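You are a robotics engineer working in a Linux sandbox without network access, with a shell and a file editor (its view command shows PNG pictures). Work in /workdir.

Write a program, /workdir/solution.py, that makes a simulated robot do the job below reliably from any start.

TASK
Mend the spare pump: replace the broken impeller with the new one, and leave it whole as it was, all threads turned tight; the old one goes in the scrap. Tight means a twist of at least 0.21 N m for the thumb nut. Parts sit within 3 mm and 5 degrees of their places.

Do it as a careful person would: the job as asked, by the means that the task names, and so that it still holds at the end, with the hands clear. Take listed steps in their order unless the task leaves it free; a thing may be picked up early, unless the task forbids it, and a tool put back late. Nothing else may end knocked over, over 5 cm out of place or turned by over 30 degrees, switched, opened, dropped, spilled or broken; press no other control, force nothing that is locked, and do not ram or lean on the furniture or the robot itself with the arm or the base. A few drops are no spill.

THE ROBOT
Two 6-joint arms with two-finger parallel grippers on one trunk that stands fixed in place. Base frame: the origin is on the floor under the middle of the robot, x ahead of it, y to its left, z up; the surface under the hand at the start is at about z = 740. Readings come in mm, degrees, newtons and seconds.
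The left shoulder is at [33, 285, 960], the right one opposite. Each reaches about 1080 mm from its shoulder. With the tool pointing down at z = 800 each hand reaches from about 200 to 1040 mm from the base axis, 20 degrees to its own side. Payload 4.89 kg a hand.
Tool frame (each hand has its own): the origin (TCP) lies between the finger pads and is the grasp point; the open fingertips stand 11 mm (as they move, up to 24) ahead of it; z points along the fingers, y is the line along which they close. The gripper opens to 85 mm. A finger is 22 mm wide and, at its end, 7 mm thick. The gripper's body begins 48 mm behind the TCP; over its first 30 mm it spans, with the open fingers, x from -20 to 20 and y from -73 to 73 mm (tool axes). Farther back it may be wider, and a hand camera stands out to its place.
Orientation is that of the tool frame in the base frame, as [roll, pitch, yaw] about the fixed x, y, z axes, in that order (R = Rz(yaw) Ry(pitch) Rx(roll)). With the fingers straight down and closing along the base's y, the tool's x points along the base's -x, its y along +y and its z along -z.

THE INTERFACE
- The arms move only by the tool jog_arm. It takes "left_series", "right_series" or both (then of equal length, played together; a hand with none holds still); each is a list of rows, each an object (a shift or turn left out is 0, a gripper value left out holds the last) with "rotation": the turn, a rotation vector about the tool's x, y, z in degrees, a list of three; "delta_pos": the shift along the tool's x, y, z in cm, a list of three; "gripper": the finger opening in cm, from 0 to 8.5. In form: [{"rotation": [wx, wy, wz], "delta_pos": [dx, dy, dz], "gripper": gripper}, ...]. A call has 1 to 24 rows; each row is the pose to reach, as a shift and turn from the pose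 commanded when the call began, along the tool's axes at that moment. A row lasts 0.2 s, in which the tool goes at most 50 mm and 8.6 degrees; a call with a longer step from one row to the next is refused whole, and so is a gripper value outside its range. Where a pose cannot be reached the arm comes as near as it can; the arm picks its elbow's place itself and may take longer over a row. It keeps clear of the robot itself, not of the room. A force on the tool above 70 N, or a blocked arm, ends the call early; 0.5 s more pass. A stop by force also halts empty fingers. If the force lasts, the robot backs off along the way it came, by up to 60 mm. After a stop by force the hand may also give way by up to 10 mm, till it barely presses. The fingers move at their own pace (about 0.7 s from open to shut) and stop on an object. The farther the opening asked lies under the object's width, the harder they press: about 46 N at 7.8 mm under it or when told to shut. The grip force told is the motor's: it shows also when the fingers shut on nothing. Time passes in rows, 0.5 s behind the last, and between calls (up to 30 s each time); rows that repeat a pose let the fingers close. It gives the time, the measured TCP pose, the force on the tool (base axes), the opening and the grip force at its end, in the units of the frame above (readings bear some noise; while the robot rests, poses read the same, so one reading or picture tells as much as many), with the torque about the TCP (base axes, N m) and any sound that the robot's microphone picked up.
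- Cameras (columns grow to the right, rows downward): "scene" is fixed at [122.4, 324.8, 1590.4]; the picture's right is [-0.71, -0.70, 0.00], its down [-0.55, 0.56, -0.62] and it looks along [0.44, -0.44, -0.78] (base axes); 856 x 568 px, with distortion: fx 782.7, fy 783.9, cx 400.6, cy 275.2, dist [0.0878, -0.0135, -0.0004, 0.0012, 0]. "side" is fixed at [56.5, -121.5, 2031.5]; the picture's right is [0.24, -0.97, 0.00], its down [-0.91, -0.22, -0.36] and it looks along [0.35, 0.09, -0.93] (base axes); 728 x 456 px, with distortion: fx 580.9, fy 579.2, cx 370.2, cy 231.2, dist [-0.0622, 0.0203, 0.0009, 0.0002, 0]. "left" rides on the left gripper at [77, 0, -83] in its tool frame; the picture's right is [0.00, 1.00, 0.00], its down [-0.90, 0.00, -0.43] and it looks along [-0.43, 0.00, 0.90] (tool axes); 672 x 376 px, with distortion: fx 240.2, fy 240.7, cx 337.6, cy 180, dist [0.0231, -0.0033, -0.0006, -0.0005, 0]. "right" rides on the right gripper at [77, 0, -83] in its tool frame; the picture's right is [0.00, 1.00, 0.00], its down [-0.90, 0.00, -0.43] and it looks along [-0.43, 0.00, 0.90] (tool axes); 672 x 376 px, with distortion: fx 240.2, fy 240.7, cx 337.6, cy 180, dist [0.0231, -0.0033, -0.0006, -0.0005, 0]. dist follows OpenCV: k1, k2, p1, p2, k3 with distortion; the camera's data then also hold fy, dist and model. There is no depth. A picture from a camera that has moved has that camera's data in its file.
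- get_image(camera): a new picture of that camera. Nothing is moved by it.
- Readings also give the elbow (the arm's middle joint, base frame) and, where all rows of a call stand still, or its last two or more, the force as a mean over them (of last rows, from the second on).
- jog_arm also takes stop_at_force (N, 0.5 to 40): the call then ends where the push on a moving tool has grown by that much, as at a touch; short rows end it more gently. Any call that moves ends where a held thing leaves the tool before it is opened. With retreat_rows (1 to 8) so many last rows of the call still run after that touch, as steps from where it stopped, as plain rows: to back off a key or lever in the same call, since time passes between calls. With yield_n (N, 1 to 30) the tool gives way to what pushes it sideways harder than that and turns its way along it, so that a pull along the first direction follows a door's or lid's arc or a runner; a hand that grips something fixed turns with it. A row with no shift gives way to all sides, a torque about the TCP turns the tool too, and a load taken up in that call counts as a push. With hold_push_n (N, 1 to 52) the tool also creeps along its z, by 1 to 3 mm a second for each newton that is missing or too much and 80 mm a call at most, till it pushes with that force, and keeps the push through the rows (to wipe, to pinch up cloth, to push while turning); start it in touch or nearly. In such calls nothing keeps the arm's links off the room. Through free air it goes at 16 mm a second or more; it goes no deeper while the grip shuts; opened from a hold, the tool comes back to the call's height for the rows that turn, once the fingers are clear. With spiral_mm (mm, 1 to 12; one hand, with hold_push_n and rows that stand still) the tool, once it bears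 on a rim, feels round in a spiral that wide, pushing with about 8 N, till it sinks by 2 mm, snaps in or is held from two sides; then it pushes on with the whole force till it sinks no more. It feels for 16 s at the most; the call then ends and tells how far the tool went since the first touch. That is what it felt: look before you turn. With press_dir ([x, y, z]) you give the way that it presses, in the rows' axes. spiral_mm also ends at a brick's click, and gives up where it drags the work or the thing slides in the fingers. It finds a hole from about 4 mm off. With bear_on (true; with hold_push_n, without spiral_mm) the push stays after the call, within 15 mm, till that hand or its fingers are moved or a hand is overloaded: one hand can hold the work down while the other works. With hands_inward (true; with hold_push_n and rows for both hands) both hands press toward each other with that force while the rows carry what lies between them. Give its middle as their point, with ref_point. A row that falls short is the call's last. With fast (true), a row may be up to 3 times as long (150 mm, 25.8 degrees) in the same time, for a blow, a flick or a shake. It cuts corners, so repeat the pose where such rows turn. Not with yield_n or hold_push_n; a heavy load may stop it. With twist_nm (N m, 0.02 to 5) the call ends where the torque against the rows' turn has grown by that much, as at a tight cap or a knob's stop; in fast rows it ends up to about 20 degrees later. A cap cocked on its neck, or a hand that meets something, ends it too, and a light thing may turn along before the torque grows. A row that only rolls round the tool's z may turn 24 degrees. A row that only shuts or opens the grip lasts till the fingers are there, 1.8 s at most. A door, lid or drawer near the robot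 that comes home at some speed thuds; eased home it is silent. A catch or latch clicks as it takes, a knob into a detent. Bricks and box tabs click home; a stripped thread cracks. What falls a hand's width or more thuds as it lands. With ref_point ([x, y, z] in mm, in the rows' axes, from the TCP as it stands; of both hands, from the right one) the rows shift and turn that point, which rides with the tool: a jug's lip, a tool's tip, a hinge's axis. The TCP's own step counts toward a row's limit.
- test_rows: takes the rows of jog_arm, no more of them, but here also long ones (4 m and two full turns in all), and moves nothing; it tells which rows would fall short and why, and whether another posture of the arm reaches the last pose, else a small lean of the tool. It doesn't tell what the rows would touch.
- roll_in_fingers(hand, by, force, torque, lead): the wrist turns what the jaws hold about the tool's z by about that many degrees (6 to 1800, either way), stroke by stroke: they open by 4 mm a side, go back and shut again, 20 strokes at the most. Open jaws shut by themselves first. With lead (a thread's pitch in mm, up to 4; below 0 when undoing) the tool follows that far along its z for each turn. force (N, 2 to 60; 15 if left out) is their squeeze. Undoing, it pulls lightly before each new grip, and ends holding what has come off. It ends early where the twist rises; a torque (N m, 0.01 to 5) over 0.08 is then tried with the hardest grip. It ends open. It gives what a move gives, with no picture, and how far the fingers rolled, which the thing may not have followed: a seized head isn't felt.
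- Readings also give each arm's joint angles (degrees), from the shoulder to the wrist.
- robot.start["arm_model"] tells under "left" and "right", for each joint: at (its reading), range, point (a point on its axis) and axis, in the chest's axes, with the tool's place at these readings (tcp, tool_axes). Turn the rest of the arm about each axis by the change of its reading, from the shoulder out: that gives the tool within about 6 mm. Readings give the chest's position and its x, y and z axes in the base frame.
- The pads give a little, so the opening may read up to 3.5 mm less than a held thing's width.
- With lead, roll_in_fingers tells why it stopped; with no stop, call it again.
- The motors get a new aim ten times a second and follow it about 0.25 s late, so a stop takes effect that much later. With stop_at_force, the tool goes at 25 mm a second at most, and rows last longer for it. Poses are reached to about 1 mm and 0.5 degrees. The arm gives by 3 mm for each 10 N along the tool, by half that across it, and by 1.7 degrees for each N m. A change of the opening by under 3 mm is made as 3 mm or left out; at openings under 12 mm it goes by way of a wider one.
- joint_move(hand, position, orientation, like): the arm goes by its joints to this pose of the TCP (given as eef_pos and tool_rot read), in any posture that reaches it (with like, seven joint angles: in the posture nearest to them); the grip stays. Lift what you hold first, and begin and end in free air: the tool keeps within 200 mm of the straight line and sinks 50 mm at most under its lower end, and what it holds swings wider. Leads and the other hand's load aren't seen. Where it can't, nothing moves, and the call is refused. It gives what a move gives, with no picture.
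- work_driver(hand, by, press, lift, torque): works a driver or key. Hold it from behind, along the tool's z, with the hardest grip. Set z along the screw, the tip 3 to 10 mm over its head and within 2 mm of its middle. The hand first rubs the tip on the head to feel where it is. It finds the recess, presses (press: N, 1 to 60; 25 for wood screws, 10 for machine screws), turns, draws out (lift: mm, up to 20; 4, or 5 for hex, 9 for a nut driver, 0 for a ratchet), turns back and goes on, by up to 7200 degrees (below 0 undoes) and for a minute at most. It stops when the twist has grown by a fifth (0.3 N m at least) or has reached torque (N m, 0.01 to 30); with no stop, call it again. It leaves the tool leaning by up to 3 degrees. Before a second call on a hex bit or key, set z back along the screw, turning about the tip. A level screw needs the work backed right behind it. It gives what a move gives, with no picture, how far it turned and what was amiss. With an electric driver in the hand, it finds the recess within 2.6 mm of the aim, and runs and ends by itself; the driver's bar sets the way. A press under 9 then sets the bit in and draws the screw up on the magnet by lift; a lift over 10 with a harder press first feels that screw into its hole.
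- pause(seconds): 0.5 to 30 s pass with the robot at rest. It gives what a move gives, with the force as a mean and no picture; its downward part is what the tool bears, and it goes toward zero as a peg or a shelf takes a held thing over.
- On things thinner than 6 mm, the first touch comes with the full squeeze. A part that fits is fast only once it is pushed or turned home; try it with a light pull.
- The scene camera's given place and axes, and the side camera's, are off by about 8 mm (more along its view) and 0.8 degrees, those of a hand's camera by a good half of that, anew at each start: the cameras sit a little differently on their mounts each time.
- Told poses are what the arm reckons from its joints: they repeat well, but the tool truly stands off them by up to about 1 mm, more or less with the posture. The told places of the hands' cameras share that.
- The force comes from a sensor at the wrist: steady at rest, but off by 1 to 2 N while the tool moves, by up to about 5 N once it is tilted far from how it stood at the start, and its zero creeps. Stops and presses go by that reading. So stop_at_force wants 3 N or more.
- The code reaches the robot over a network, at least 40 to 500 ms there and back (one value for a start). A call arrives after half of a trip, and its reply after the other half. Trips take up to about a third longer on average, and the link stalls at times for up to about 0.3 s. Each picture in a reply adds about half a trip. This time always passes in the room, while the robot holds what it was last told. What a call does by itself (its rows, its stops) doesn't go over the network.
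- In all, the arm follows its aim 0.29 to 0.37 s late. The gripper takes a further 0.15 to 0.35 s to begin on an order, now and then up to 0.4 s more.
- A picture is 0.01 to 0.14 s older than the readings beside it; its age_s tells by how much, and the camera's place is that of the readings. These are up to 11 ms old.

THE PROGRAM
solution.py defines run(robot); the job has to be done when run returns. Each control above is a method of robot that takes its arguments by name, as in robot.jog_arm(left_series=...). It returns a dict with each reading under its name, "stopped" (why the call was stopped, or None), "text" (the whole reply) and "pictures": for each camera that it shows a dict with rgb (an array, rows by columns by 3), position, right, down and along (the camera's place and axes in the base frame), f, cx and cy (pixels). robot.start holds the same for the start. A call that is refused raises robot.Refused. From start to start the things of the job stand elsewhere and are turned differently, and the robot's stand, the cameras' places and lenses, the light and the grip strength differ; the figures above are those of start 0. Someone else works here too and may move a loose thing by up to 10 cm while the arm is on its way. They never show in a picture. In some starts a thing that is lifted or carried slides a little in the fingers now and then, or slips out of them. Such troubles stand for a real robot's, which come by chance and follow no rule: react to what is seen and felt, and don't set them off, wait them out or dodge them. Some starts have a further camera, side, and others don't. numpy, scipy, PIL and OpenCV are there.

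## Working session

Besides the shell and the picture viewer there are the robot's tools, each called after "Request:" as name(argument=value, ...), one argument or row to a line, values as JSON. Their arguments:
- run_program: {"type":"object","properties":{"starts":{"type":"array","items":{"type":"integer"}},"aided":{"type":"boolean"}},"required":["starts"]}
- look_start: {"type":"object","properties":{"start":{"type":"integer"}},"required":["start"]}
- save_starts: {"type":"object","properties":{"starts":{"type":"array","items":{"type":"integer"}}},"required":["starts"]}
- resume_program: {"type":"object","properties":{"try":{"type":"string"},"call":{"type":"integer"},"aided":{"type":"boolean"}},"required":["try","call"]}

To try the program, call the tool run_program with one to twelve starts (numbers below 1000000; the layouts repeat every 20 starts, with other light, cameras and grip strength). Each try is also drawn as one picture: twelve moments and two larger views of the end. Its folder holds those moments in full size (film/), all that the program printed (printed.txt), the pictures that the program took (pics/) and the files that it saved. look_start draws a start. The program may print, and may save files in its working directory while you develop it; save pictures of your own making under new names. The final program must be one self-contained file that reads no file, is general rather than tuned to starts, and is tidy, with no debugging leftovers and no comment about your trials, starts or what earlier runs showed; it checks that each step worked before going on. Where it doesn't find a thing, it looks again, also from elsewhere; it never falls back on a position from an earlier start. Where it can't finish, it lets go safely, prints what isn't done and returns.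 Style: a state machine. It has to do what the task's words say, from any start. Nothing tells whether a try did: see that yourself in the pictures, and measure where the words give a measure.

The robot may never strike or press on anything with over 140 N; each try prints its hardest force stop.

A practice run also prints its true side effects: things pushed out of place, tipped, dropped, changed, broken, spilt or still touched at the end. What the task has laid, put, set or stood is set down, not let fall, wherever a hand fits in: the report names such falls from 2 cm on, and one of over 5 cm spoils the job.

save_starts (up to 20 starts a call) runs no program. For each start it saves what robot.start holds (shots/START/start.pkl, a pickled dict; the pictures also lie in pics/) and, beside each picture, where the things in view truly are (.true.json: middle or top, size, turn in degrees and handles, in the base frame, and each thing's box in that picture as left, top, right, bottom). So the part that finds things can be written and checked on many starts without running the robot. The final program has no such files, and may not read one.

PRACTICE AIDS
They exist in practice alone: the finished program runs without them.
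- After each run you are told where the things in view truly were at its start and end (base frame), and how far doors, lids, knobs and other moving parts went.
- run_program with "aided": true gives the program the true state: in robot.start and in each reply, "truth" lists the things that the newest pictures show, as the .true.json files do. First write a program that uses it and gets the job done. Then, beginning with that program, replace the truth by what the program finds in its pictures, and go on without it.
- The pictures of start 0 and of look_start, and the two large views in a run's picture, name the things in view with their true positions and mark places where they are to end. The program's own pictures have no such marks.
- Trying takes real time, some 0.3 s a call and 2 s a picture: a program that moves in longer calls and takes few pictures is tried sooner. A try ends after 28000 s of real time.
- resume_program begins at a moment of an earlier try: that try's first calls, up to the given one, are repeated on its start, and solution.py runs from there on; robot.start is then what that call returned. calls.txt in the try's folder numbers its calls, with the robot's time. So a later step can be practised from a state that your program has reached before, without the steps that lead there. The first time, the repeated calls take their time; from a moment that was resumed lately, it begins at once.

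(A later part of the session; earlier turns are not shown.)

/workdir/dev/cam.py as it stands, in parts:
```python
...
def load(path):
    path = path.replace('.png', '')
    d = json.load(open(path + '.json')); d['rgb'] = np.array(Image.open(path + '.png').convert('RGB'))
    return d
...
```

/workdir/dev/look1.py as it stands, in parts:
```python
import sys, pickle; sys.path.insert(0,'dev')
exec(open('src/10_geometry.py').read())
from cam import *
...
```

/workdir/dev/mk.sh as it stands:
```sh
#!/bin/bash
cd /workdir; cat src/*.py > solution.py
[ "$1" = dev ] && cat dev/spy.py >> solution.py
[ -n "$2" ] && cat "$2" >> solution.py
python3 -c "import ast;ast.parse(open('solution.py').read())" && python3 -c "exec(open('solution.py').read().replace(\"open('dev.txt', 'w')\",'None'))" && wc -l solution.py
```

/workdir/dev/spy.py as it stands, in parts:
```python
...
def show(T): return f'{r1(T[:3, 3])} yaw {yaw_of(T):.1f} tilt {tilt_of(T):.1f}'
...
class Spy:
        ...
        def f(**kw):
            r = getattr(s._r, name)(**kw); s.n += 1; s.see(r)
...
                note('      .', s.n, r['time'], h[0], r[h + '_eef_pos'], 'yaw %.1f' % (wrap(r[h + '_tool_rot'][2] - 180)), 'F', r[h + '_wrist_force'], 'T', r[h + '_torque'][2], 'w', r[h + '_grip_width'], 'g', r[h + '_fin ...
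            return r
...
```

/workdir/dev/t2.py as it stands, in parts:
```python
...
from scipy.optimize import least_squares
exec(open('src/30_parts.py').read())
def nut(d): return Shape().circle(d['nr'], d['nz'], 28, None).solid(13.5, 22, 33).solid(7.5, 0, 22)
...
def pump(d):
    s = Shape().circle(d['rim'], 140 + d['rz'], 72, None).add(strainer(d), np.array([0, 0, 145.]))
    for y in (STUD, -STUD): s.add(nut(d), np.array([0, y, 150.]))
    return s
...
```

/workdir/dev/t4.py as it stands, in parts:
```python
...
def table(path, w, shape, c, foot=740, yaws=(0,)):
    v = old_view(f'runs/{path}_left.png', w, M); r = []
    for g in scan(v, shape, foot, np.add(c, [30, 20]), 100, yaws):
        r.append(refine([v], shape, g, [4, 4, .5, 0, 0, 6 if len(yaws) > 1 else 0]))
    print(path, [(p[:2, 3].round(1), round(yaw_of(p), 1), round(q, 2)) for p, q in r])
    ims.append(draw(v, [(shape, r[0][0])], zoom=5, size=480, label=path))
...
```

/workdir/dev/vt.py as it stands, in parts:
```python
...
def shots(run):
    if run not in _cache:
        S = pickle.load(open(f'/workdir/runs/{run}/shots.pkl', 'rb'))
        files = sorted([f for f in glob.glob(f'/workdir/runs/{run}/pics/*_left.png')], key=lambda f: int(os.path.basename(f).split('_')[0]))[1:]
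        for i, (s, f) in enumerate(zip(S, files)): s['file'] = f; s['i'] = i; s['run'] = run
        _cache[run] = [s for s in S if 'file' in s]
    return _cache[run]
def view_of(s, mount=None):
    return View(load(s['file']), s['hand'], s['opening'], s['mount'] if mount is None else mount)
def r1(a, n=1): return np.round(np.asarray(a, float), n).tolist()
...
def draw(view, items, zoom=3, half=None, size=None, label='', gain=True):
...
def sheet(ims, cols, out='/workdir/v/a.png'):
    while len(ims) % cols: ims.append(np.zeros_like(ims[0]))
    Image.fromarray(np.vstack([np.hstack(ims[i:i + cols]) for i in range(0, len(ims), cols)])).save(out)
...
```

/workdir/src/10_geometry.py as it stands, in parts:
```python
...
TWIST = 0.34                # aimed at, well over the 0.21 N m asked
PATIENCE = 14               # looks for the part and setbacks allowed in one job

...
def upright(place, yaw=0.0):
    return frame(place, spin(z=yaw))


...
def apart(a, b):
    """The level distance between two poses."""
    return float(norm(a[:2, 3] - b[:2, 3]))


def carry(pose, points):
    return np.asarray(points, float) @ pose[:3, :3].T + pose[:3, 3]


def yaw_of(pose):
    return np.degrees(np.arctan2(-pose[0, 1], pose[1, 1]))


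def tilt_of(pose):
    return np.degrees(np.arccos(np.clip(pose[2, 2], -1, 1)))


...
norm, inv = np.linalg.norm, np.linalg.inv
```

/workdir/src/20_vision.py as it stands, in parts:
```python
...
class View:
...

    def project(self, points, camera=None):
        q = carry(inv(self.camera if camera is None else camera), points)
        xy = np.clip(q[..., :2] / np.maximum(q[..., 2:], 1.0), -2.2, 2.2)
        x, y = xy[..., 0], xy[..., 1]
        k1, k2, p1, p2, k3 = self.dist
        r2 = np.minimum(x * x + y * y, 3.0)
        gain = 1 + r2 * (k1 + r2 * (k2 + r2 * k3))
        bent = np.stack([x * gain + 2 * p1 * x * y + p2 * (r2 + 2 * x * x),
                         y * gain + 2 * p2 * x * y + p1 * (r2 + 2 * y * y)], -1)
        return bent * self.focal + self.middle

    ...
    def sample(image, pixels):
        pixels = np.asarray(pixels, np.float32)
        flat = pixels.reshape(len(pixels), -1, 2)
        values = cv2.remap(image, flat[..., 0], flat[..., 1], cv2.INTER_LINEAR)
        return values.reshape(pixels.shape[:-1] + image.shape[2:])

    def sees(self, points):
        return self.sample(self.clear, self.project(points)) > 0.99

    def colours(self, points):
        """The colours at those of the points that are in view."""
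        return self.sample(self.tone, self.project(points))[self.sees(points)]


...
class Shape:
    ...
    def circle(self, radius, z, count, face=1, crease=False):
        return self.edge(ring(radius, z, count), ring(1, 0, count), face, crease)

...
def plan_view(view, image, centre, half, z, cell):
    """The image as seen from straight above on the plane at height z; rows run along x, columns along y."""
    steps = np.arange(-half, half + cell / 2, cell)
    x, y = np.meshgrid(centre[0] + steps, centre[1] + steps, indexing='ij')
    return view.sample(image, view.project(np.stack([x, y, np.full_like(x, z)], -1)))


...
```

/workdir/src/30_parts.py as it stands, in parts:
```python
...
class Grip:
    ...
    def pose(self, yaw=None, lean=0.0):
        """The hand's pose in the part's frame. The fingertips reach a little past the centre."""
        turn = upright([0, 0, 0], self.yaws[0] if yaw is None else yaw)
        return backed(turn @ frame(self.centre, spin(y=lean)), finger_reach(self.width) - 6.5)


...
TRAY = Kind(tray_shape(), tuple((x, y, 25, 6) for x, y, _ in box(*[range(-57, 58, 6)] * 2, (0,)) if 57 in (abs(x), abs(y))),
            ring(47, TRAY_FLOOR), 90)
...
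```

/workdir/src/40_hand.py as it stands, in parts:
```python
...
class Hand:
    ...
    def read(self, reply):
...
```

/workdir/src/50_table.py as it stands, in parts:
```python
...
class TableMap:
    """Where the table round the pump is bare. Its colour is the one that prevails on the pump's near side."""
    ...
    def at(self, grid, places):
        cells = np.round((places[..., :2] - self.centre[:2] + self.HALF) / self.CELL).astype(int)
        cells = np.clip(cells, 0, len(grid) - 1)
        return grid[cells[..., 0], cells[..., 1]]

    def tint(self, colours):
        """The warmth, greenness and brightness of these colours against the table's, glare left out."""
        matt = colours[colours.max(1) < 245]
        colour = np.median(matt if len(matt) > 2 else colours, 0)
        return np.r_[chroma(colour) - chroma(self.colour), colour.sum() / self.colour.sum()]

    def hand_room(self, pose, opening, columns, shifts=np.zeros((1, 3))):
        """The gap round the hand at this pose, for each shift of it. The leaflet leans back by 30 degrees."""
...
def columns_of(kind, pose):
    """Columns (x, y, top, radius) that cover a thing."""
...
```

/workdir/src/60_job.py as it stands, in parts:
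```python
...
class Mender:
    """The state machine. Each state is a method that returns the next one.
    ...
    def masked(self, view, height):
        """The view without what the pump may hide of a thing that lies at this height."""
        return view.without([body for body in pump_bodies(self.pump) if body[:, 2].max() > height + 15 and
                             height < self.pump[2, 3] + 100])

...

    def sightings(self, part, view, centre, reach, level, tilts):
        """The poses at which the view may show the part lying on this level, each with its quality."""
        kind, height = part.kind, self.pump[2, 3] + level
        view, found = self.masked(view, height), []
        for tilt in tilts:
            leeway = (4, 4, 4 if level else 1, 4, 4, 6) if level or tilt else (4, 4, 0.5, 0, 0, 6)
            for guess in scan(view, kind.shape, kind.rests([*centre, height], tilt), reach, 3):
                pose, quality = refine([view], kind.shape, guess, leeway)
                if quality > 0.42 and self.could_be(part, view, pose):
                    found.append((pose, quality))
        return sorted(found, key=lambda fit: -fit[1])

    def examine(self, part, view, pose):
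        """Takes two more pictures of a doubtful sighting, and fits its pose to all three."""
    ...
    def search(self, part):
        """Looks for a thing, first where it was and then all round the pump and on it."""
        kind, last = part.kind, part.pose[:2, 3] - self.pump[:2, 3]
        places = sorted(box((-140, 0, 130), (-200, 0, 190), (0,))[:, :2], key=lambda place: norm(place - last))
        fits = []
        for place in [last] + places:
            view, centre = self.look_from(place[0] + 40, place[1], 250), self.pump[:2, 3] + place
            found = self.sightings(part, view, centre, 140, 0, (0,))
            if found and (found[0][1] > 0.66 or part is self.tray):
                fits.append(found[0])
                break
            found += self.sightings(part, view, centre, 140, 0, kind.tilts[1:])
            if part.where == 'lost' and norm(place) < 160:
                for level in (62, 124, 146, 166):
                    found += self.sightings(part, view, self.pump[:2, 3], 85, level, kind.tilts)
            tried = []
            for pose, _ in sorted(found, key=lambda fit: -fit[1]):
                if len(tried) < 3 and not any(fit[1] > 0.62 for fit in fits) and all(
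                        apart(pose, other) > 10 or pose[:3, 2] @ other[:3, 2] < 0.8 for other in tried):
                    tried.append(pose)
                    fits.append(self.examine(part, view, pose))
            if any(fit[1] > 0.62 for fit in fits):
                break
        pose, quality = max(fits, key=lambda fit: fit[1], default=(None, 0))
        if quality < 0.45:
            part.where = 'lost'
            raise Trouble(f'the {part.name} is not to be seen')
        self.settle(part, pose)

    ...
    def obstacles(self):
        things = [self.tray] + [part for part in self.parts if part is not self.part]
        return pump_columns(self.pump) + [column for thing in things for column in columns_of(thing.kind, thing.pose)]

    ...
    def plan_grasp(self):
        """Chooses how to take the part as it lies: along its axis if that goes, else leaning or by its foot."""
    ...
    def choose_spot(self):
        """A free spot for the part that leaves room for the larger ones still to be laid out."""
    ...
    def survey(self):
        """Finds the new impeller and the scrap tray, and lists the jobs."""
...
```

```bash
        """Takes the nut anew along its stud for each stroke, and turns it down until it meets the strainer."""
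        hand, part, grip = self.hand, self.part, NUT.grip
        low, high = self.stroke()
        self.hold = None
        for _ in range(14):
            hand.set_fingers(grip.opening)
            hand.go(upright(carry(part.pose, grip.pose()[:3, 3]), hand.yaw), 5)
            hand.roll(high)
            if not hand.roll(low, grip.width - 8, press=1.2, twist_nm=0.12):
                self.let_go()
                return self.check_seat
            if abs(hand.opening - grip.width) > 3:
                break
            part.pose = raised(part.seat, max(part.pose[2, 3] - part.seat[2, 3] - (high - low) / 360 * PITCH, 0))
        raise Trouble(f'the {part.name} does not turn home')

    def check_seat(self):
        part = self.part
        self.travel(upright(part.seat[:3, 3] + [0, 0, part.kind.grip_height + 50], yaw_of(self.pump)), 85)
        height = self.height_off_seat(part)
        if height is None or height > 2:
            raise Trouble(f'the {part.name} is not in its seat')
        part.pose = part.seat
        return self.job_done

    def tighten(self):
        """Turns the nut on in small steps, until the wrist has borne the twist for three of them."""
        hand, part, grip = self.hand, self.part, NUT.grip
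        pose = upright(carry(part.seat, grip.pose()[:3, 3]), 60)
        self.travel(raised(pose, 30), grip.opening)
        hand.feel(pose, 4, 5)
        slack, twists = hand.twist, [0.0] * 3
        if not hand.take(grip.width):
            raise Trouble(f'the fingers did not close on the {part.name}')
        while np.mean(twists[-3:]) < TWIST:
            if hand.yaw < self.stroke()[0] + 5:
                raise Trouble(f'the {part.name} is not tight yet')
            hand.roll(hand.yaw - 4, rest=2)
            twists.append(hand.twist - slack)
        self.let_go()
        return self.job_done

    # ------------------------------------------------------------ states: setbacks and the end

    def recover(self):
        """Lays down what is still held, or else gets the hand clear and looks for the part anew."""
        hand, part = self.hand, self.part
        self.work_with(hand)
        if self.hold is not None:
            if hand.held_width:
                return self.lay_down
            part.pose = upright([*self.carried()[:2, 3], self.pump[2, 3]], yaw_of(self.carried()))
        self.let_go()
        if not self.jobs:
            return self.finish if part else self.find_pump
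        if self.goal == 'tight':
            return self.tighten
        part.where = 'lost'
        return self.locate

    def finish(self):
        view = self.look_from(-20, 0, 300)
        pose, quality = refine([view], PUMP.shape, self.pump, (2, 2, 2, 0, 0, 2))
        if quality > 0.4 and norm(pose[:3, 3] - self.pump[:3, 3]) < 3:
            print('The pump is mended, and the broken impeller is in the scrap.')
        else:
            print('Every step was done, but the pump does not look whole.')

    def give_up(self):
        """Puts down what is held, gets the hands clear and tells what is left to do."""
        with suppress(Trouble):
            self.work_with(self.hand)
            if self.hand.held_width and self.hold is not None:
                with suppress(Trouble):
                    self.set_down(self.choose_spot())
            if self.hand.held_width and self.hold is not None:
                self.hand.feel(raised(self.hand.aim, self.pump[2, 3] - self.part.kind.lowest(self.carried()) - 5), 5)
        with suppress(Trouble):
            self.let_go()
            self.hand.park()
        print('Not done:', '; '.join(f'{part.name} to {goal}' for part, goal in self.jobs) or 'the whole repair')


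def run(robot):
    Mender(robot).run()
E
cat > dev/spy.py <<'E'


# ================= development harness (not part of the final program) =================
import pickle, traceback, builtins, inspect, time as _time
_LOG = open('dev.txt', 'w')
def note(*a):
    builtins.print(*a, file=_LOG, flush=True)
def print(*a):
    builtins.print(*a)
    if a[0].startswith('Setback'): M = Dev.me; note('!! SETBACK', M.robot.n, M.robot.time, M.state, M.part and M.part.name, *a, [(t['name'], t['centre'], t['yaw'], t['tilt']) for t in M.robot.truth])
def r1(a, n=1): return np.round(np.asarray(a, float), n).tolist()
def show(T): return f'{r1(T[:3, 3])} yaw {yaw_of(T):.1f} tilt {tilt_of(T):.1f}'
def mid(kind, T): return f'c{r1(carry(T, [0, 0, kind.height / 2]))} yaw {yaw_of(T):.1f} tilt {tilt_of(T):.1f}'
_NAMES = ('nut', 'impeller', 'cover', 'strainer', 'tray')
class Spy:
    def __init__(s, robot):
        s._r = robot; s.start = robot.start; s.Refused = robot.Refused; s.n = 0; s.truth = []; s.time = 0; s.m = None; s.see(robot.start)
    def near(s, kind, p):
        c = [t for t in s.truth if kind in t['name'] and 'centre' in t]
        return min(c, key=lambda t: norm(np.array(t['centre']) - p)) if c else None
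    def see(s, r):
        if 'truth' in r: s.truth = [t for t in r['truth'] if any(n in t['name'] for n in _NAMES) and 'centre' in t]
        if 'left_eef_pos' not in r: return
        s.time = r['time']
        if r['stopped'] and 'changed by' not in r['stopped'] and 'torque grew' not in r['stopped']: note('   ##', s.n, r['time'], r['stopped'], r['left_eef_pos'])
        if r.get('heard'): note('   ## heard', s.n, r['time'], r['heard'])
    def __getattr__(s, name):
        def f(**kw):
            r = getattr(s._r, name)(**kw); s.n += 1; s.see(r)
            if name == 'jog_arm' and s.m is not None:
                h = 'left' if 'left_series' in kw else 'right'
                t = s.near('nut' if s.m.part is None else s.m.key(s.m.part), np.array(r[h + '_eef_pos']))
                note('      .', s.n, r['time'], h[0], r[h + '_eef_pos'], 'yaw %.1f' % (wrap(r[h + '_tool_rot'][2] - 180)), 'F', r[h + '_wrist_force'], 'T', r[h + '_torque'][2], 'w', r[h + '_grip_width'], 'g', r[h + '_finger_force'], 'STOP' if r['stopped'] else '', t and (t['centre'], t['yaw'], t['tilt']))
            return r
        return f
class Dev(Mender):
    def __init__(s, robot):
        super().__init__(robot); robot.m = Dev.me = s; s.shots = []; s.state = ''; s.q = 0
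    def key(s, part): return {'left thumb nut': 'nut', 'right thumb nut': 'nut'}.get(part.name, part.name)
    def true(s, part, p):
        t = s.robot.near(s.key(part), p)
        return t and (t['centre'], t['yaw'], t['tilt'])
    def look(s):
        v = super().look()
        s.shots.append(dict(n=s.robot.n, state=s.state, by=[f.function for f in inspect.stack()[1:6]], part=s.part and s.part.name, hand=s.left.pose, opening=s.left.opening, mount=s.mount, truth=s.robot.truth, pump=s.pump, hold=s.hold, pose=s.part and s.part.pose, table=s.table and s.table.colour, parts={p.name: (p.pose, p.where) for p in s.parts + [s.tray] if p}))
        pickle.dump(s.shots, open('shots.pkl', 'wb'))
        return v
    def could_be(s, part, view, pose):
        ok = super().could_be(part, view, pose); c = view.colours(carry(pose, part.kind.core)); m = Match(view, part.kind.shape, pose, 2)
        note('      . cand', len(s.shots) - 1, part.name, ok, 'q %.2f share %.2f' % (m.quality(), m.share), mid(part.kind, pose), len(c) > 3 and r1(s.table.tint(c), 2))
        return ok
    def sightings(s, part, view, centre, reach, level, tilts):
        t = _time.process_time(); f = super().sightings(part, view, centre, reach, level, tilts)
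        if f: note('   sight', len(s.shots) - 1, part.name, 'level', level, '%.1fs' % (_time.process_time() - t), r1([q for p, q in f[:4]], 2), mid(part.kind, f[0][0]))
        return f
    def examine(s, part, view, pose):
        p, q = super().examine(part, view, pose); note('   examine', len(s.shots) - 1, '%.2f' % q, mid(part.kind, p), 'true', s.true(part, p[:3, 3])); return p, q
    def settle(s, part, pose):
        super().settle(part, pose); note('   found', part.name, part.where, mid(part.kind, part.pose), 'true', s.true(part, pose[:3, 3]))
    def confirm(s):
        b = s.part.pose; super().confirm(); p = s.part.pose
        note('   confirm', len(s.shots) - 1, mid(s.part.kind, p), 'shift', r1(p[:3, 3] - b[:3, 3]), 'true', s.true(s.part, p[:3, 3]))
    def plan_grasp(s):
        super().plan_grasp(); p = s.part.pose @ s.way
        note('   plan', 'back' if s.grip is s.part.kind.back_grip else 'top', 'lean %.0f' % tilt_of(s.way), show(p), 'room', r1(s.table.hand_room(p, s.grip.opening, s.obstacles())))
    def choose_spot(s):
        p = super().choose_spot(); note('   spot', r1(p[:2, 3] - s.pump[:2, 3])); return p
    def gauge(s):
        ok = super().gauge(); c = s.carried()
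        note('   gauge', len(s.shots) - 1, ok, s.part.name, show(s.hold), 'w', s.hand.opening, '=>', mid(s.part.kind, c), 'true', s.true(s.part, c[:3, 3]))
        return ok
    def height_off_seat(s, part):
        h = super().height_off_seat(part); note('   off seat', len(s.shots) - 1, h and round(h, 1), s.true(part, part.seat[:3, 3])); return h
    def enter(s, pose):
        ok = super().enter(pose); note('   enter', s.part.name, ok, 'rel seat', r1(s.carried()[:3, 3] - s.part.seat[:3, 3])); return ok
    def run(s):
        for name in STATES:
            def wrapped(name=name, f=getattr(s, name)):
                s.state = name; note(f'{s.robot.n} {s.robot.time} {name} {s.part and s.part.name}')
                out = f()
                if name == 'calibrate': note('   pump', show(s.pump), 'mount', r1(s.mount[:3, 3]), np.round(Rotation.from_matrix(s.mount[:3, :3]).as_rotvec(degrees=True), 2), 'true', s.robot.near('cover', s.pump[:3, 3]))
                return out
            setattr(s, name, wrapped)
        super().run()
STATES = 'find_pump calibrate survey locate approach grasp unscrew lift hand_over lay_down scrap fit press_home check_seat screw_on tighten recover give_up finish'.split()
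def run(robot):
    try: Dev(Spy(robot)).run()
    except Exception:
        note(traceback.format_exc()); builtins.print(traceback.format_exc()[-600:])
E
cp solution.py old/solution_018_dev.py; dev/mk.sh dev
```

```text
1439 solution.py
```

```bash
cd /workdir/dev && cat > off.py <<'E'
from vt import *
class FakeRobot:
    start = pickle.load(open('/workdir/shots/0/start.pkl', 'rb')); Refused = Exception
def mender(S):
    m = Mender(FakeRobot()); idx = [s['i'] for s in S if 'map_table' in s['by']]
    m.pump = S[idx[0]]['pump']; m.mount = S[idx[0]]['mount']
    m.map_table = lambda: setattr(m, 'table', TableMap([view_of(S[i]) for i in idx[:2]], m.pump)); m.search = lambda p: None
    m.survey(); m.idx = idx
    return m
def truth(s, name): return [t for t in s['truth'] if name in t['name']]
E
cat > t10.py <<'E'
from off import *
import collections
res = collections.defaultdict(list)
for run in sorted(glob.glob('/workdir/runs/018_*'))[int(sys.argv[1])::2]:
    S = shots(run.split('/')[-1]); m = mender(S)
    for s in S:
        if s['by'][:2] != ['look_from', 'search'] or s['hold'] is not None: continue
        v = view_of(s); centre = s['hand'][:2, 3] - [40, 0]
        if s['hand'][2, 3] > 1020: continue
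        part = [p for p in m.parts if p.name == s['part']][0] if s['part'] else (m.parts[-1] if centre[1] > m.pump[1, 3] else m.tray)
        t0 = time.time(); f = m.sightings(part, v, centre, 140, 0, (0,)); dt = time.time() - t0
        T = truth(s, 'nut' if 'nut' in part.name else part.name)
        if not f or not T: print(run[-8:], s['i'], part.name, 'none', [(t['centre'], t['tilt']) for t in T], len(f)); continue
        p, q = f[0]; t = min(T, key=lambda t: norm(np.array(t['centre'][:2]) - p[:2, 3])); e = norm(np.array(t['centre'][:2]) - p[:2, 3])
        if e > 3 or t['tilt'] > 5: print(run[-8:], s['i'], part.name, 'err %.1f q %.2f' % (e, q), t['tilt']); continue
        res[part.name.split()[-1]].append([q, e, dt, *m.table.tint(v.colours(carry(p, part.kind.core))), f[1][1] if len(f) > 1 and apart(f[1][0], p) > 5 else 0])
for k, a in res.items():
    a = np.array(a); print(k, len(a), 'q', r1(np.sort(a[:, 0]), 2), 'err', r1(a[:, 1].max()), 't', r1(a[:, 2].mean()), 'tint', r1(a[:, 3:6].min(0), 2), r1(a[:, 3:6].max(0), 2), '2nd', r1(a[:, 6].max(), 2))
E
export OMP_NUM_THREADS=1; python3 t10.py 0 > /tmp/a0 2>&1 & python3 t10.py 1 > /tmp/a1 2>&1; wait; cat /tmp/a0 /tmp/a1
```

```text
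8_start1 46 right thumb nut none [] 1
8_start1 48 right thumb nut none [] 1
8_start1 50 right thumb nut none [] 1
8_start1 52 right thumb nut none [] 1
8_start1 54 right thumb nut none [] 1
_start14 50 left thumb nut none [([247.0, -158.0, 752.0], 75), ([420.0, -46.0, 907.0], 0)] 0
_start14 57 left thumb nut none [([247.0, -158.0, 752.0], 75), ([420.0, -46.0, 907.0], 0)] 0
_start14 64 left thumb nut none [([247.0, -158.0, 752.0], 75), ([420.0, -46.0, 907.0], 0)] 0
_start14 71 left thumb nut none [([247.0, -158.0, 752.0], 75), ([420.0, -46.0, 907.0], 0)] 0
_start14 78 left thumb nut none [([247.0, -158.0, 752.0], 75), ([420.0, -46.0, 907.0], 0)] 0
8_start5 50 left thumb nut none [([294.0, -42.0, 752.0], 75), ([420.0, -46.0, 907.0], 0)] 0
8_start5 53 left thumb nut none [([294.0, -42.0, 752.0], 75), ([420.0, -46.0, 907.0], 0)] 0
8_start5 55 left thumb nut none [([294.0, -42.0, 752.0], 75), ([420.0, -46.0, 907.0], 0)] 0
8_start5 58 left thumb nut none [([294.0, -42.0, 752.0], 75), ([420.0, -46.0, 907.0], 0)] 0
8_start5 60 left thumb nut none [([294.0, -42.0, 752.0], 75), ([420.0, -46.0, 907.0], 0)] 0
impeller 12 q [0.81, 0.82, 0.82, 0.83, 0.83, 0.85, 0.85, 0.88, 0.88, 0.89, 0.89, 0.95] err 1.2 t 0.0 tint [0.23, -0.0, 0.89] [0.29, 0.03, 1.16] 2nd 0.0
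tray 6 q [0.65, 0.71, 0.77, 0.78, 0.78, 0.8] err 2.0 t 0.0 tint [1.07, -0.51, 0.55] [1.14, -0.49, 0.8] 2nd 0.62
cover 8 q [0.75, 0.82, 0.82, 0.83, 0.84, 0.84, 0.9, 0.9] err 1.8 t 0.1 tint [0.11, -0.02, 0.82] [0.19, 0.01, 1.23] 2nd 0.0
strainer 7 q [0.75, 0.76, 0.77, 0.78, 0.79, 0.82, 0.87] err 1.8 t 0.1 tint [0.11, -0.02, 0.41] [0.18, 0.02, 0.45] 2nd 0.0
nut 12 q [0.72, 0.79, 0.8, 0.83, 0.83, 0.85, 0.85, 0.85, 0.87, 0.91, 0.91, 0.94] err 1.7 t 0.1 tint [1.2, 0.2, 0.52] [1.47, 0.28, 0.84] 2nd 0.0
_start12 9 new impeller none [([337.0, 161.0, 754.0], 0)] 0
_start12 11 scrap tray err 13.3 q 0.79 0
_start18 9 new impeller none [([594.0, 170.0, 754.0], 0)] 0
_start18 49 left thumb nut err 6.1 q 0.59 180
_start18 51 left thumb nut err 2.7 q 0.67 180
_start18 53 left thumb nut err 3.3 q 0.53 180
_start18 55 left thumb nut err 3.5 q 0.56 180
_start18 57 left thumb nut err 2.8 q 0.60 180
_start18 59 left thumb nut err 2.5 q 0.60 180
8_start8 9 new impeller none [([389.0, 25.0, 754.0], 0)] 0
impeller 8 q [0.86, 0.86, 0.87, 0.88, 0.88, 0.89, 0.89, 0.93] err 1.3 t 0.0 tint [0.27, -0.01, 0.79] [0.32, 0.01, 0.98] 2nd 0.0
tray 5 q [0.67, 0.75, 0.75, 0.75, 0.83] err 2.0 t 0.0 tint [1.06, -0.51, 0.59] [1.12, -0.46, 0.83] 2nd 0.72
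cover 5 q [0.81, 0.81, 0.81, 0.83, 0.87] err 1.0 t 0.1 tint [0.16, -0.02, 0.91] [0.22, -0.01, 1.06] 2nd 0.0
strainer 4 q [0.67, 0.78, 0.78, 0.8] err 1.2 t 0.1 tint [0.17, -0.02, 0.34] [0.21, -0.01, 0.37] 2nd 0.0
nut 8 q [0.73, 0.75, 0.79, 0.83, 0.84, 0.85, 0.89, 0.93] err 2.0 t 0.1 tint [1.26, 0.2, 0.46] [1.48, 0.29, 0.72] 2nd 0.79
```

```bash
cd /workdir/dev && cat > t11.py <<'E'
from off import *
ims = []
for run in sorted(glob.glob('/workdir/runs/018_*')):
    S = shots(run.split('/')[-1]); m = mender(S)
    T = [t for s in S[:14] for t in s['truth']]
    t = [t for t in T if t['name'] == 'new impeller'][0]; m.parts[-1].pose = upright([*t['centre'][:2], 740])
    t = [t for t in T if t['name'] == 'scrap tray'][0]; m.tray.pose = upright([*t['centre'][:2], 740], t['yaw'])
    v = view_of(S[m.idx[1]])
    top = plan_view(v, v.rgb, m.table.centre, 400, 740, 2.0).clip(0, 255); top = 255 * (top / 255) ** .7
    for grid, c in ((m.table.room > 0, (0, 100, 0)), (m.table.before_leaflet < 0, (100, 0, 0))):
        b = cv2.resize(grid.astype(np.uint8), top.shape[:2], interpolation=cv2.INTER_NEAREST) > 0
        top[b] = top[b] * .6 + np.array(c)
    top = np.ascontiguousarray(top.astype(np.uint8)); out = []; t0 = time.time()
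    while m.jobs[0][1] == 'table':
        m.part = m.jobs[0][0]
        try: sp = m.choose_spot()
        except Trouble as e: out.append(str(e)); m.jobs.pop(0); continue
        m.part.pose = sp; m.jobs.pop(0); out.append((r1(sp[:2, 3] - m.pump[:2, 3], 0), int(m.table.at(m.table.inland, sp[:3, 3]))))
        for x, y, _, r in columns_of(m.part.kind, sp): cv2.circle(top, (int((y - m.pump[1, 3]) / 2 + 200), int((x - m.pump[0, 3]) / 2 + 200)), int(r / 2), (255, 255, 0), 1)
    m.part = m.parts[-1]; m.plan_grasp(); p = m.part.pose @ m.way
    print(run[-7:], out, '%.1fs' % (time.time() - t0), 'imp', r1(m.part.pose[:2, 3] - m.pump[:2, 3], 0), 'yaw %.0f lean %.0f' % (yaw_of(p), tilt_of(p)), r1(m.table.hand_room(p, 34, m.obstacles())))
    ims.append(np.ascontiguousarray(top[::-1, ::-1][50:350, 40:360]))
sheet(ims, 4)
E
python3 t11.py
```

```text
_start1 [([16.0, 168.0], 108), ([-112.0, -120.0], 112), ([-136.0, 0.0], 88), ([-112.0, 168.0], 104)] 0.6s imp [131.0, 165.0] yaw -0 lean 0 [64.4]
start12 [([-56.0, 152.0], 124), ([-120.0, 192.0], 82), ([-136.0, -32.0], 100), ([64.0, 184.0], 92)] 0.7s imp [-133.0, 101.0] yaw -0 lean 0 [42.0]
start14 [([-160.0, -120.0], 68), ([-16.0, 224.0], 52), ([-136.0, 0.0], 92), ([-112.0, 168.0], 104)] 0.6s imp [55.0, 183.0] yaw -0 lean 0 [39.4]
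start16 [([-112.0, -120.0], 112), ([0.0, 224.0], 48), ([-136.0, 0.0], 88), ([-112.0, 168.0], 104)] 0.7s imp [57.0, 161.0] yaw -0 lean 0 [22.2]
start17 [([-104.0, -128.0], 120), ([-16.0, 216.0], 58), ([-136.0, -8.0], 88), ([-128.0, 160.0], 100)] 0.6s imp [59.0, 176.0] yaw -0 lean 0 [33.5]
start18 [([16.0, 168.0], 104), ([-112.0, -120.0], 116), ([-136.0, 0.0], 92), ([-112.0, 168.0], 104)] 0.6s imp [174.0, 160.0] yaw -0 lean 0 [63.9]
_start3 [([-152.0, -120.0], 72), ([-176.0, 104.0], 56), ([-136.0, 0.0], 92), ([-88.0, 176.0], 100)] 0.6s imp [63.0, 187.0] yaw -0 lean 0 [44.9]
_start4 [([64.0, 144.0], 128), ([-128.0, -128.0], 96), ([-136.0, -8.0], 88), ([-128.0, 160.0], 96)] 0.6s imp [-2.0, 205.0] yaw -0 lean 0 [49.8]
_start5 [([-112.0, -120.0], 116), ([0.0, 216.0], 56), ([-136.0, 0.0], 92), ([-112.0, 168.0], 104)] 0.6s imp [79.0, 166.0] yaw -0 lean 0 [31.8]
_start6 [([32.0, 160.0], 112), ([-168.0, 16.0], 60), ([-128.0, -88.0], 100), ([-136.0, 136.0], 88)] 0.6s imp [-42.0, 223.0] yaw -0 lean 0 [42.6]
_start7 [([-136.0, 32.0], 84), ([80.0, 144.0], 132), ([-128.0, -88.0], 92), ([-128.0, 152.0], 92)] 0.6s imp [-3.0, 192.0] yaw -0 lean 0 [48.7]
_start8 [([-64.0, 176.0], 100), ([-128.0, 208.0], 68), ([-136.0, -16.0], 100), ([64.0, 184.0], 96)] 0.7s imp [-131.0, 115.0] yaw -0 lean 0 [40.3]
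```

View /workdir/v/a.png

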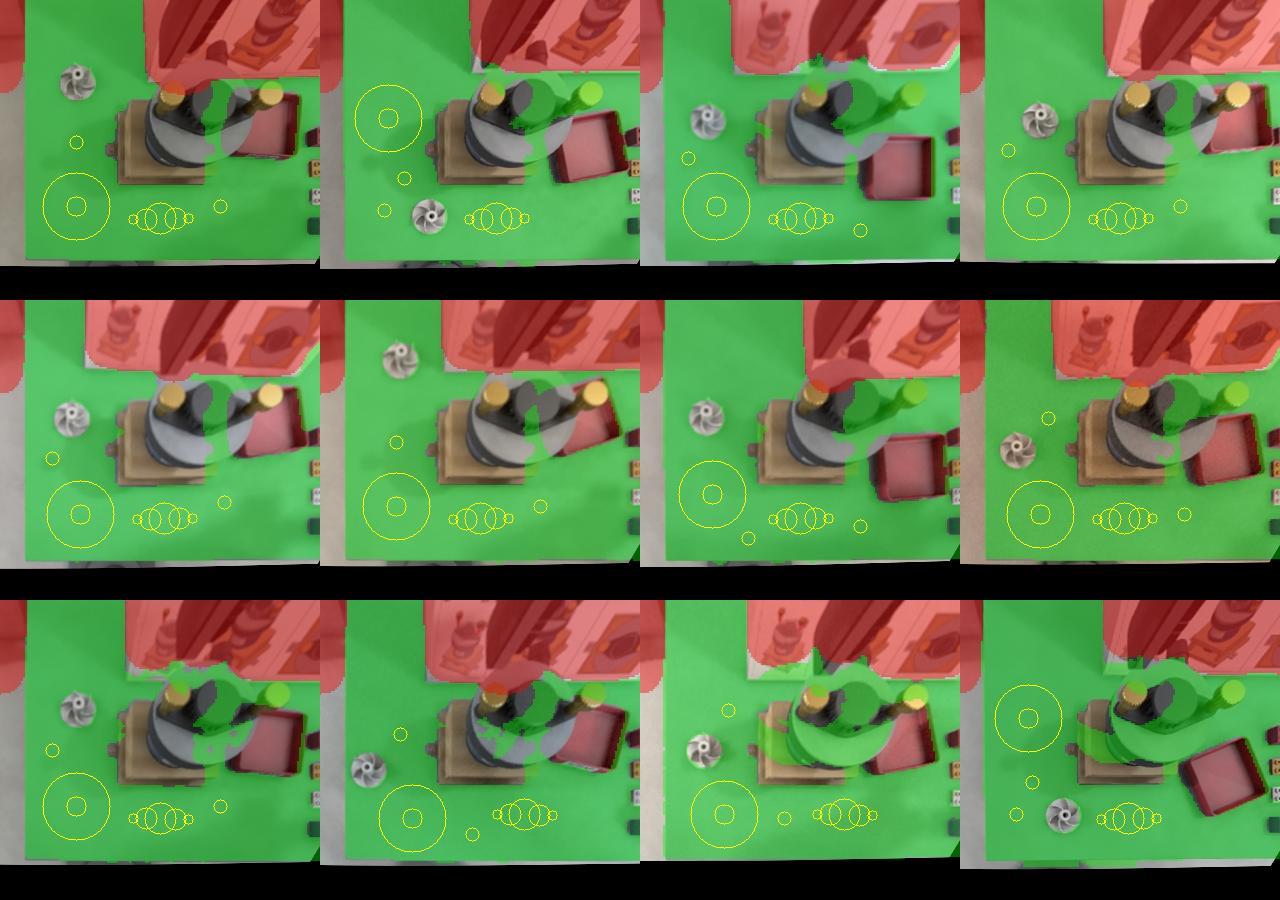

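```bash
cd /workdir/dev && cat > t12.py <<'E'
from off import *
ims=[]
for run,i in (('018_start12',11),('018_start8',11),('018_start18',11),('018_start1',10)):
    S=shots(run); m=mender(S); s=S[i]; v=view_of(s); centre=s['hand'][:2,3]-[40,0]
    f=m.sightings(m.tray,v,centre,140,0,(0,)); t=truth(s,'scrap tray')
    print(run,[(show(p),round(q,2)) for p,q in f],t and (t[0]['centre'],t[0]['yaw']))
    if f: ims.append(draw(m.masked(v,740),[(TRAY.shape,f[0][0])],zoom=4,size=320))
sheet(ims,4)
E
python3 t12.py
```

```text
018_start12 [('[465.9, -133.0, 739.9] yaw 11.2 tilt 0.0', 0.79), ('[468.6, -146.2, 739.9] yaw 11.4 tilt 0.0', 0.72)] ([469.0, -146.0, 752.0], -79.0)
018_start8 [('[459.1, -286.0, 740.2] yaw 23.2 tilt 0.0', 0.75), ('[453.5, -276.4, 740.2] yaw 21.0 tilt 0.0', 0.64)] ([460.0, -287.0, 752.0], -67.0)
018_start18 [('[476.8, -175.9, 739.9] yaw 18.3 tilt 0.0', 0.67)] ([476.0, -177.0, 752.0], -72.0)
018_start1 [('[460.7, -185.2, 739.5] yaw 86.2 tilt 0.0', 0.65), ('[487.3, -187.3, 739.7] yaw 86.6 tilt 0.0', 0.43)] ([462.0, -186.0, 752.0], -94.0)
```

View /workdir/v/a.png

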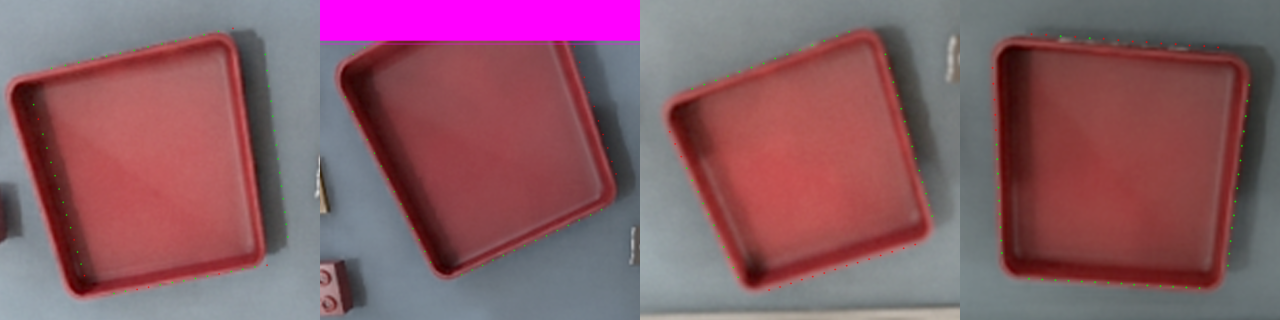

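```bash
cd /workdir && cat > dev/ed.py <<'E'
def sub(path, old, new, count=1):
    path = {'g': 'src/10_geometry.py', 'v': 'src/20_vision.py', 'p': 'src/30_parts.py', 'h': 'src/40_hand.py', 't': 'src/50_table.py', 'j': 'src/60_job.py', 's': 'dev/spy.py'}.get(path, path)
    path = '/workdir/' + path
    s = open(path).read(); assert old in s, (path, old); open(path, 'w').write(s.replace(old, new, count))
E
cd dev && python3 - <<'E'
from ed import sub
sub('v', '''    def project(self, points, camera=None):''', '''    def by_redness(self):
        """The same view with edges only where red ends, and so none at shadows."""
        view, (red, green, _) = copy(self), self.tone.transpose(2, 0, 1)
        view.tone, view.grain = np.dstack([(red - green) / (red + green + 8)] * 3), 0.02
        return view

    def project(self, points, camera=None):''')
sub('v', "return self.sample(self.tone, self.project(points))[self.sees(points)]", "return self.sample(self.rgb, self.project(points))[self.sees(points)]")
sub('j', "view, found = self.masked(view, height), []", "view, found = self.masked(view.by_redness() if kind is TRAY else view, height), []")
s = open('/workdir/src/60_job.py').read()
a = s.index("            found = self.sightings(part, view, centre, 140, 0, (0,))"); b = s.index("        pose, quality = max(fits, key=lambda fit: fit[1], default")
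s = s[:a] + '''            found = self.sightings(part, view, centre, 140, 0)
            if part.where == 'lost' and kind is not TRAY and norm(place) < 160:
                found += [fit for level in (62, 124, 146, 166)
                          for fit in self.sightings(part, view, self.pump[:2, 3], 85, level)]
            found.sort(key=lambda fit: -fit[1])
            tried = []
            for pose, quality in found:
                if any(fit[1] > SURE for fit in fits) or len(tried) == 3:
                    break
                plain = tilt_of(pose) < 0.1 and (kind is TRAY or quality > 0.7)
                if all(apart(pose, other) > 10 or pose[:3, 2] @ other[:3, 2] < 0.8 for other in tried):
                    tried.append(pose)
                    fits.append((pose, quality) if plain else self.examine(part, view, pose))
            if any(fit[1] > SURE for fit in fits):
                break
''' + s[b:]
open('/workdir/src/60_job.py', 'w').write(s)
sub('j', "def sightings(self, part, view, centre, reach, level, tilts):", "def sightings(self, part, view, centre, reach, level):")
sub('j', "        for tilt in tilts:\n", "        for tilt in kind.tilts:\n")
sub('j', "        return sorted(found, key=lambda fit: -fit[1])\n", "        return found\n")
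sub('g', "PATIENCE = 14 ", "SURE = 0.62                 # the share of an outline that, borne out, ends a search\nPATIENCE = 14 ")
sub('s', "def sightings(s, part, view, centre, reach, level, tilts):", "def sightings(s, part, view, centre, reach, level):")
sub('s', "f = super().sightings(part, view, centre, reach, level, tilts)", "f = sorted(super().sightings(part, view, centre, reach, level), key=lambda f: -f[1])")
for f in ('dev/t10.py', 'dev/t12.py'):
    s = open('/workdir/' + f).read()
    s = s.replace("m.sightings(part, v, centre, 140, 0, (0,))", "sorted(m.sightings(part, v, centre, 140, 0), key=lambda f: -f[1])").replace("m.sightings(m.tray,v,centre,140,0,(0,))", "sorted(m.sightings(m.tray, v, centre, 140, 0), key=lambda f: -f[1])")
    s = s.replace("if e > 3 or t['tilt'] > 5: print(run[-8:], s['i'], part.name, 'err %.1f q %.2f' % (e, q), t['tilt']); continue", "e = norm(np.array(t['centre'][:2]) - carry(p, [0, 0, part.kind.height / 2])[:2])\n        if e > 3 or t['tilt'] > 5 or tilt_of(p) > 0.1: print(run[-8:], s['i'], part.name, 'err %.1f' % e, t['tilt'], [(round(q, 2), round(tilt_of(p))) for p, q in f[:4]]); continue")
    open('/workdir/' + f, 'w').write(s)
E
python3 t12.py; export OMP_NUM_THREADS=1; python3 t10.py 0 > /tmp/a0 2>&1 & python3 t10.py 1 > /tmp/a1 2>&1; wait; cat /tmp/a0 /tmp/a1
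```

```text
018_start12 [('[468.2, -144.1, 739.9] yaw 11.3 tilt 0.0', 0.89)] ([469.0, -146.0, 752.0], -79.0)
018_start8 [('[459.3, -285.9, 740.1] yaw 22.9 tilt 0.0', 0.89)] ([460.0, -287.0, 752.0], -67.0)
018_start18 [('[476.5, -174.9, 740.2] yaw 17.2 tilt 0.0', 0.71)] ([476.0, -177.0, 752.0], -72.0)
018_start1 [('[462.4, -184.1, 739.5] yaw 85.3 tilt 0.0', 0.77), ('[450.3, -183.1, 739.6] yaw 85.1 tilt 0.0', 0.62)] ([462.0, -186.0, 752.0], -94.0)
8_start1 46 right thumb nut none [] 4
8_start1 48 right thumb nut none [] 3
8_start1 50 right thumb nut none [] 4
8_start1 52 right thumb nut none [] 4
8_start1 54 right thumb nut none [] 5
_start14 50 left thumb nut err 0.3 75 [(0.56, 77), (0.45, 36)]
_start14 57 left thumb nut err 0.3 75 [(0.58, 77), (0.43, 37)]
_start14 64 left thumb nut err 0.3 75 [(0.54, 77), (0.51, 36)]
_start14 71 left thumb nut err 1.1 75 [(0.57, 78), (0.49, 37), (0.43, 147)]
_start14 78 left thumb nut err 0.4 75 [(0.58, 77), (0.48, 36), (0.47, 146), (0.46, 108)]
8_start5 10 scrap tray err 3.2 0 [(0.87, 0)]
8_start5 50 left thumb nut err 1.0 75 [(0.56, 75), (0.44, 36)]
8_start5 53 left thumb nut err 0.6 75 [(0.7, 76), (0.61, 110)]
8_start5 55 left thumb nut err 0.6 75 [(0.65, 76), (0.59, 109)]
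8_start5 58 left thumb nut err 0.6 75 [(0.69, 76), (0.63, 110), (0.43, 177), (0.43, 145)]
8_start5 60 left thumb nut err 0.5 75 [(0.65, 76), (0.61, 108)]
impeller 12 q [0.81, 0.82, 0.82, 0.83, 0.83, 0.85, 0.85, 0.88, 0.88, 0.89, 0.89, 0.95] err 1.2 t 0.9 tint [0.23, -0.01, 0.87] [0.29, 0.03, 1.17] 2nd 0.6
tray 5 q [0.77, 0.8, 0.86, 0.87, 0.88] err 2.8 t 0.1 tint [1.07, -0.51, 0.55] [1.14, -0.48, 0.8] 2nd 0.62
cover 8 q [0.75, 0.82, 0.82, 0.83, 0.84, 0.84, 0.9, 0.9] err 1.8 t 2.3 tint [0.1, -0.02, 0.82] [0.19, 0.01, 1.23] 2nd 0.0
strainer 7 q [0.75, 0.76, 0.77, 0.78, 0.79, 0.82, 0.87] err 1.8 t 1.5 tint [0.11, -0.02, 0.41] [0.18, 0.01, 0.46] 2nd 0.0
nut 12 q [0.72, 0.79, 0.8, 0.83, 0.83, 0.85, 0.85, 0.85, 0.87, 0.91, 0.91, 0.94] err 1.7 t 1.2 tint [1.25, 0.22, 0.51] [1.49, 0.28, 0.84] 2nd 0.68
_start12 9 new impeller none [([337.0, 161.0, 754.0], 0)] 0
_start18 9 new impeller none [([594.0, 170.0, 754.0], 0)] 0
_start18 49 left thumb nut err 0.4 180 [(0.74, 179), (0.62, 34), (0.59, 0), (0.54, 38)]
_start18 51 left thumb nut err 0.3 180 [(0.73, 179), (0.67, 0), (0.59, 31), (0.49, 148)]
_start18 53 left thumb nut err 0.5 180 [(0.72, 178), (0.53, 0), (0.47, 34), (0.44, 32)]
_start18 55 left thumb nut err 0.2 180 [(0.69, 178), (0.56, 0), (0.55, 34), (0.49, 31)]
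_start18 57 left thumb nut err 0.5 180 [(0.67, 179), (0.6, 0), (0.54, 32), (0.54, 32)]
_start18 59 left thumb nut err 0.4 180 [(0.74, 179), (0.6, 0), (0.46, 35), (0.45, 148)]
8_start8 9 new impeller none [([389.0, 25.0, 754.0], 0)] 0
tray 6 q [0.71, 0.88, 0.88, 0.89, 0.89, 0.89] err 2.5 t 0.1 tint [1.04, -0.52, 0.59] [1.12, -0.46, 0.84] 2nd 0.0
impeller 8 q [0.86, 0.86, 0.87, 0.88, 0.88, 0.89, 0.89, 0.93] err 1.3 t 0.9 tint [0.27, -0.0, 0.75] [0.35, 0.01, 0.97] 2nd 0.64
cover 5 q [0.81, 0.81, 0.81, 0.83, 0.87] err 1.0 t 2.3 tint [0.16, -0.02, 0.91] [0.22, -0.01, 1.06] 2nd 0.0
strainer 4 q [0.67, 0.78, 0.78, 0.8] err 1.2 t 1.5 tint [0.17, -0.02, 0.34] [0.19, -0.02, 0.37] 2nd 0.0
nut 8 q [0.73, 0.75, 0.79, 0.83, 0.84, 0.85, 0.89, 0.93] err 2.0 t 1.3 tint [1.29, 0.22, 0.46] [1.47, 0.28, 0.72] 2nd 0.79
```

```bash
cd /workdir && dev/mk.sh dev
```

```text
1445 solution.py
```

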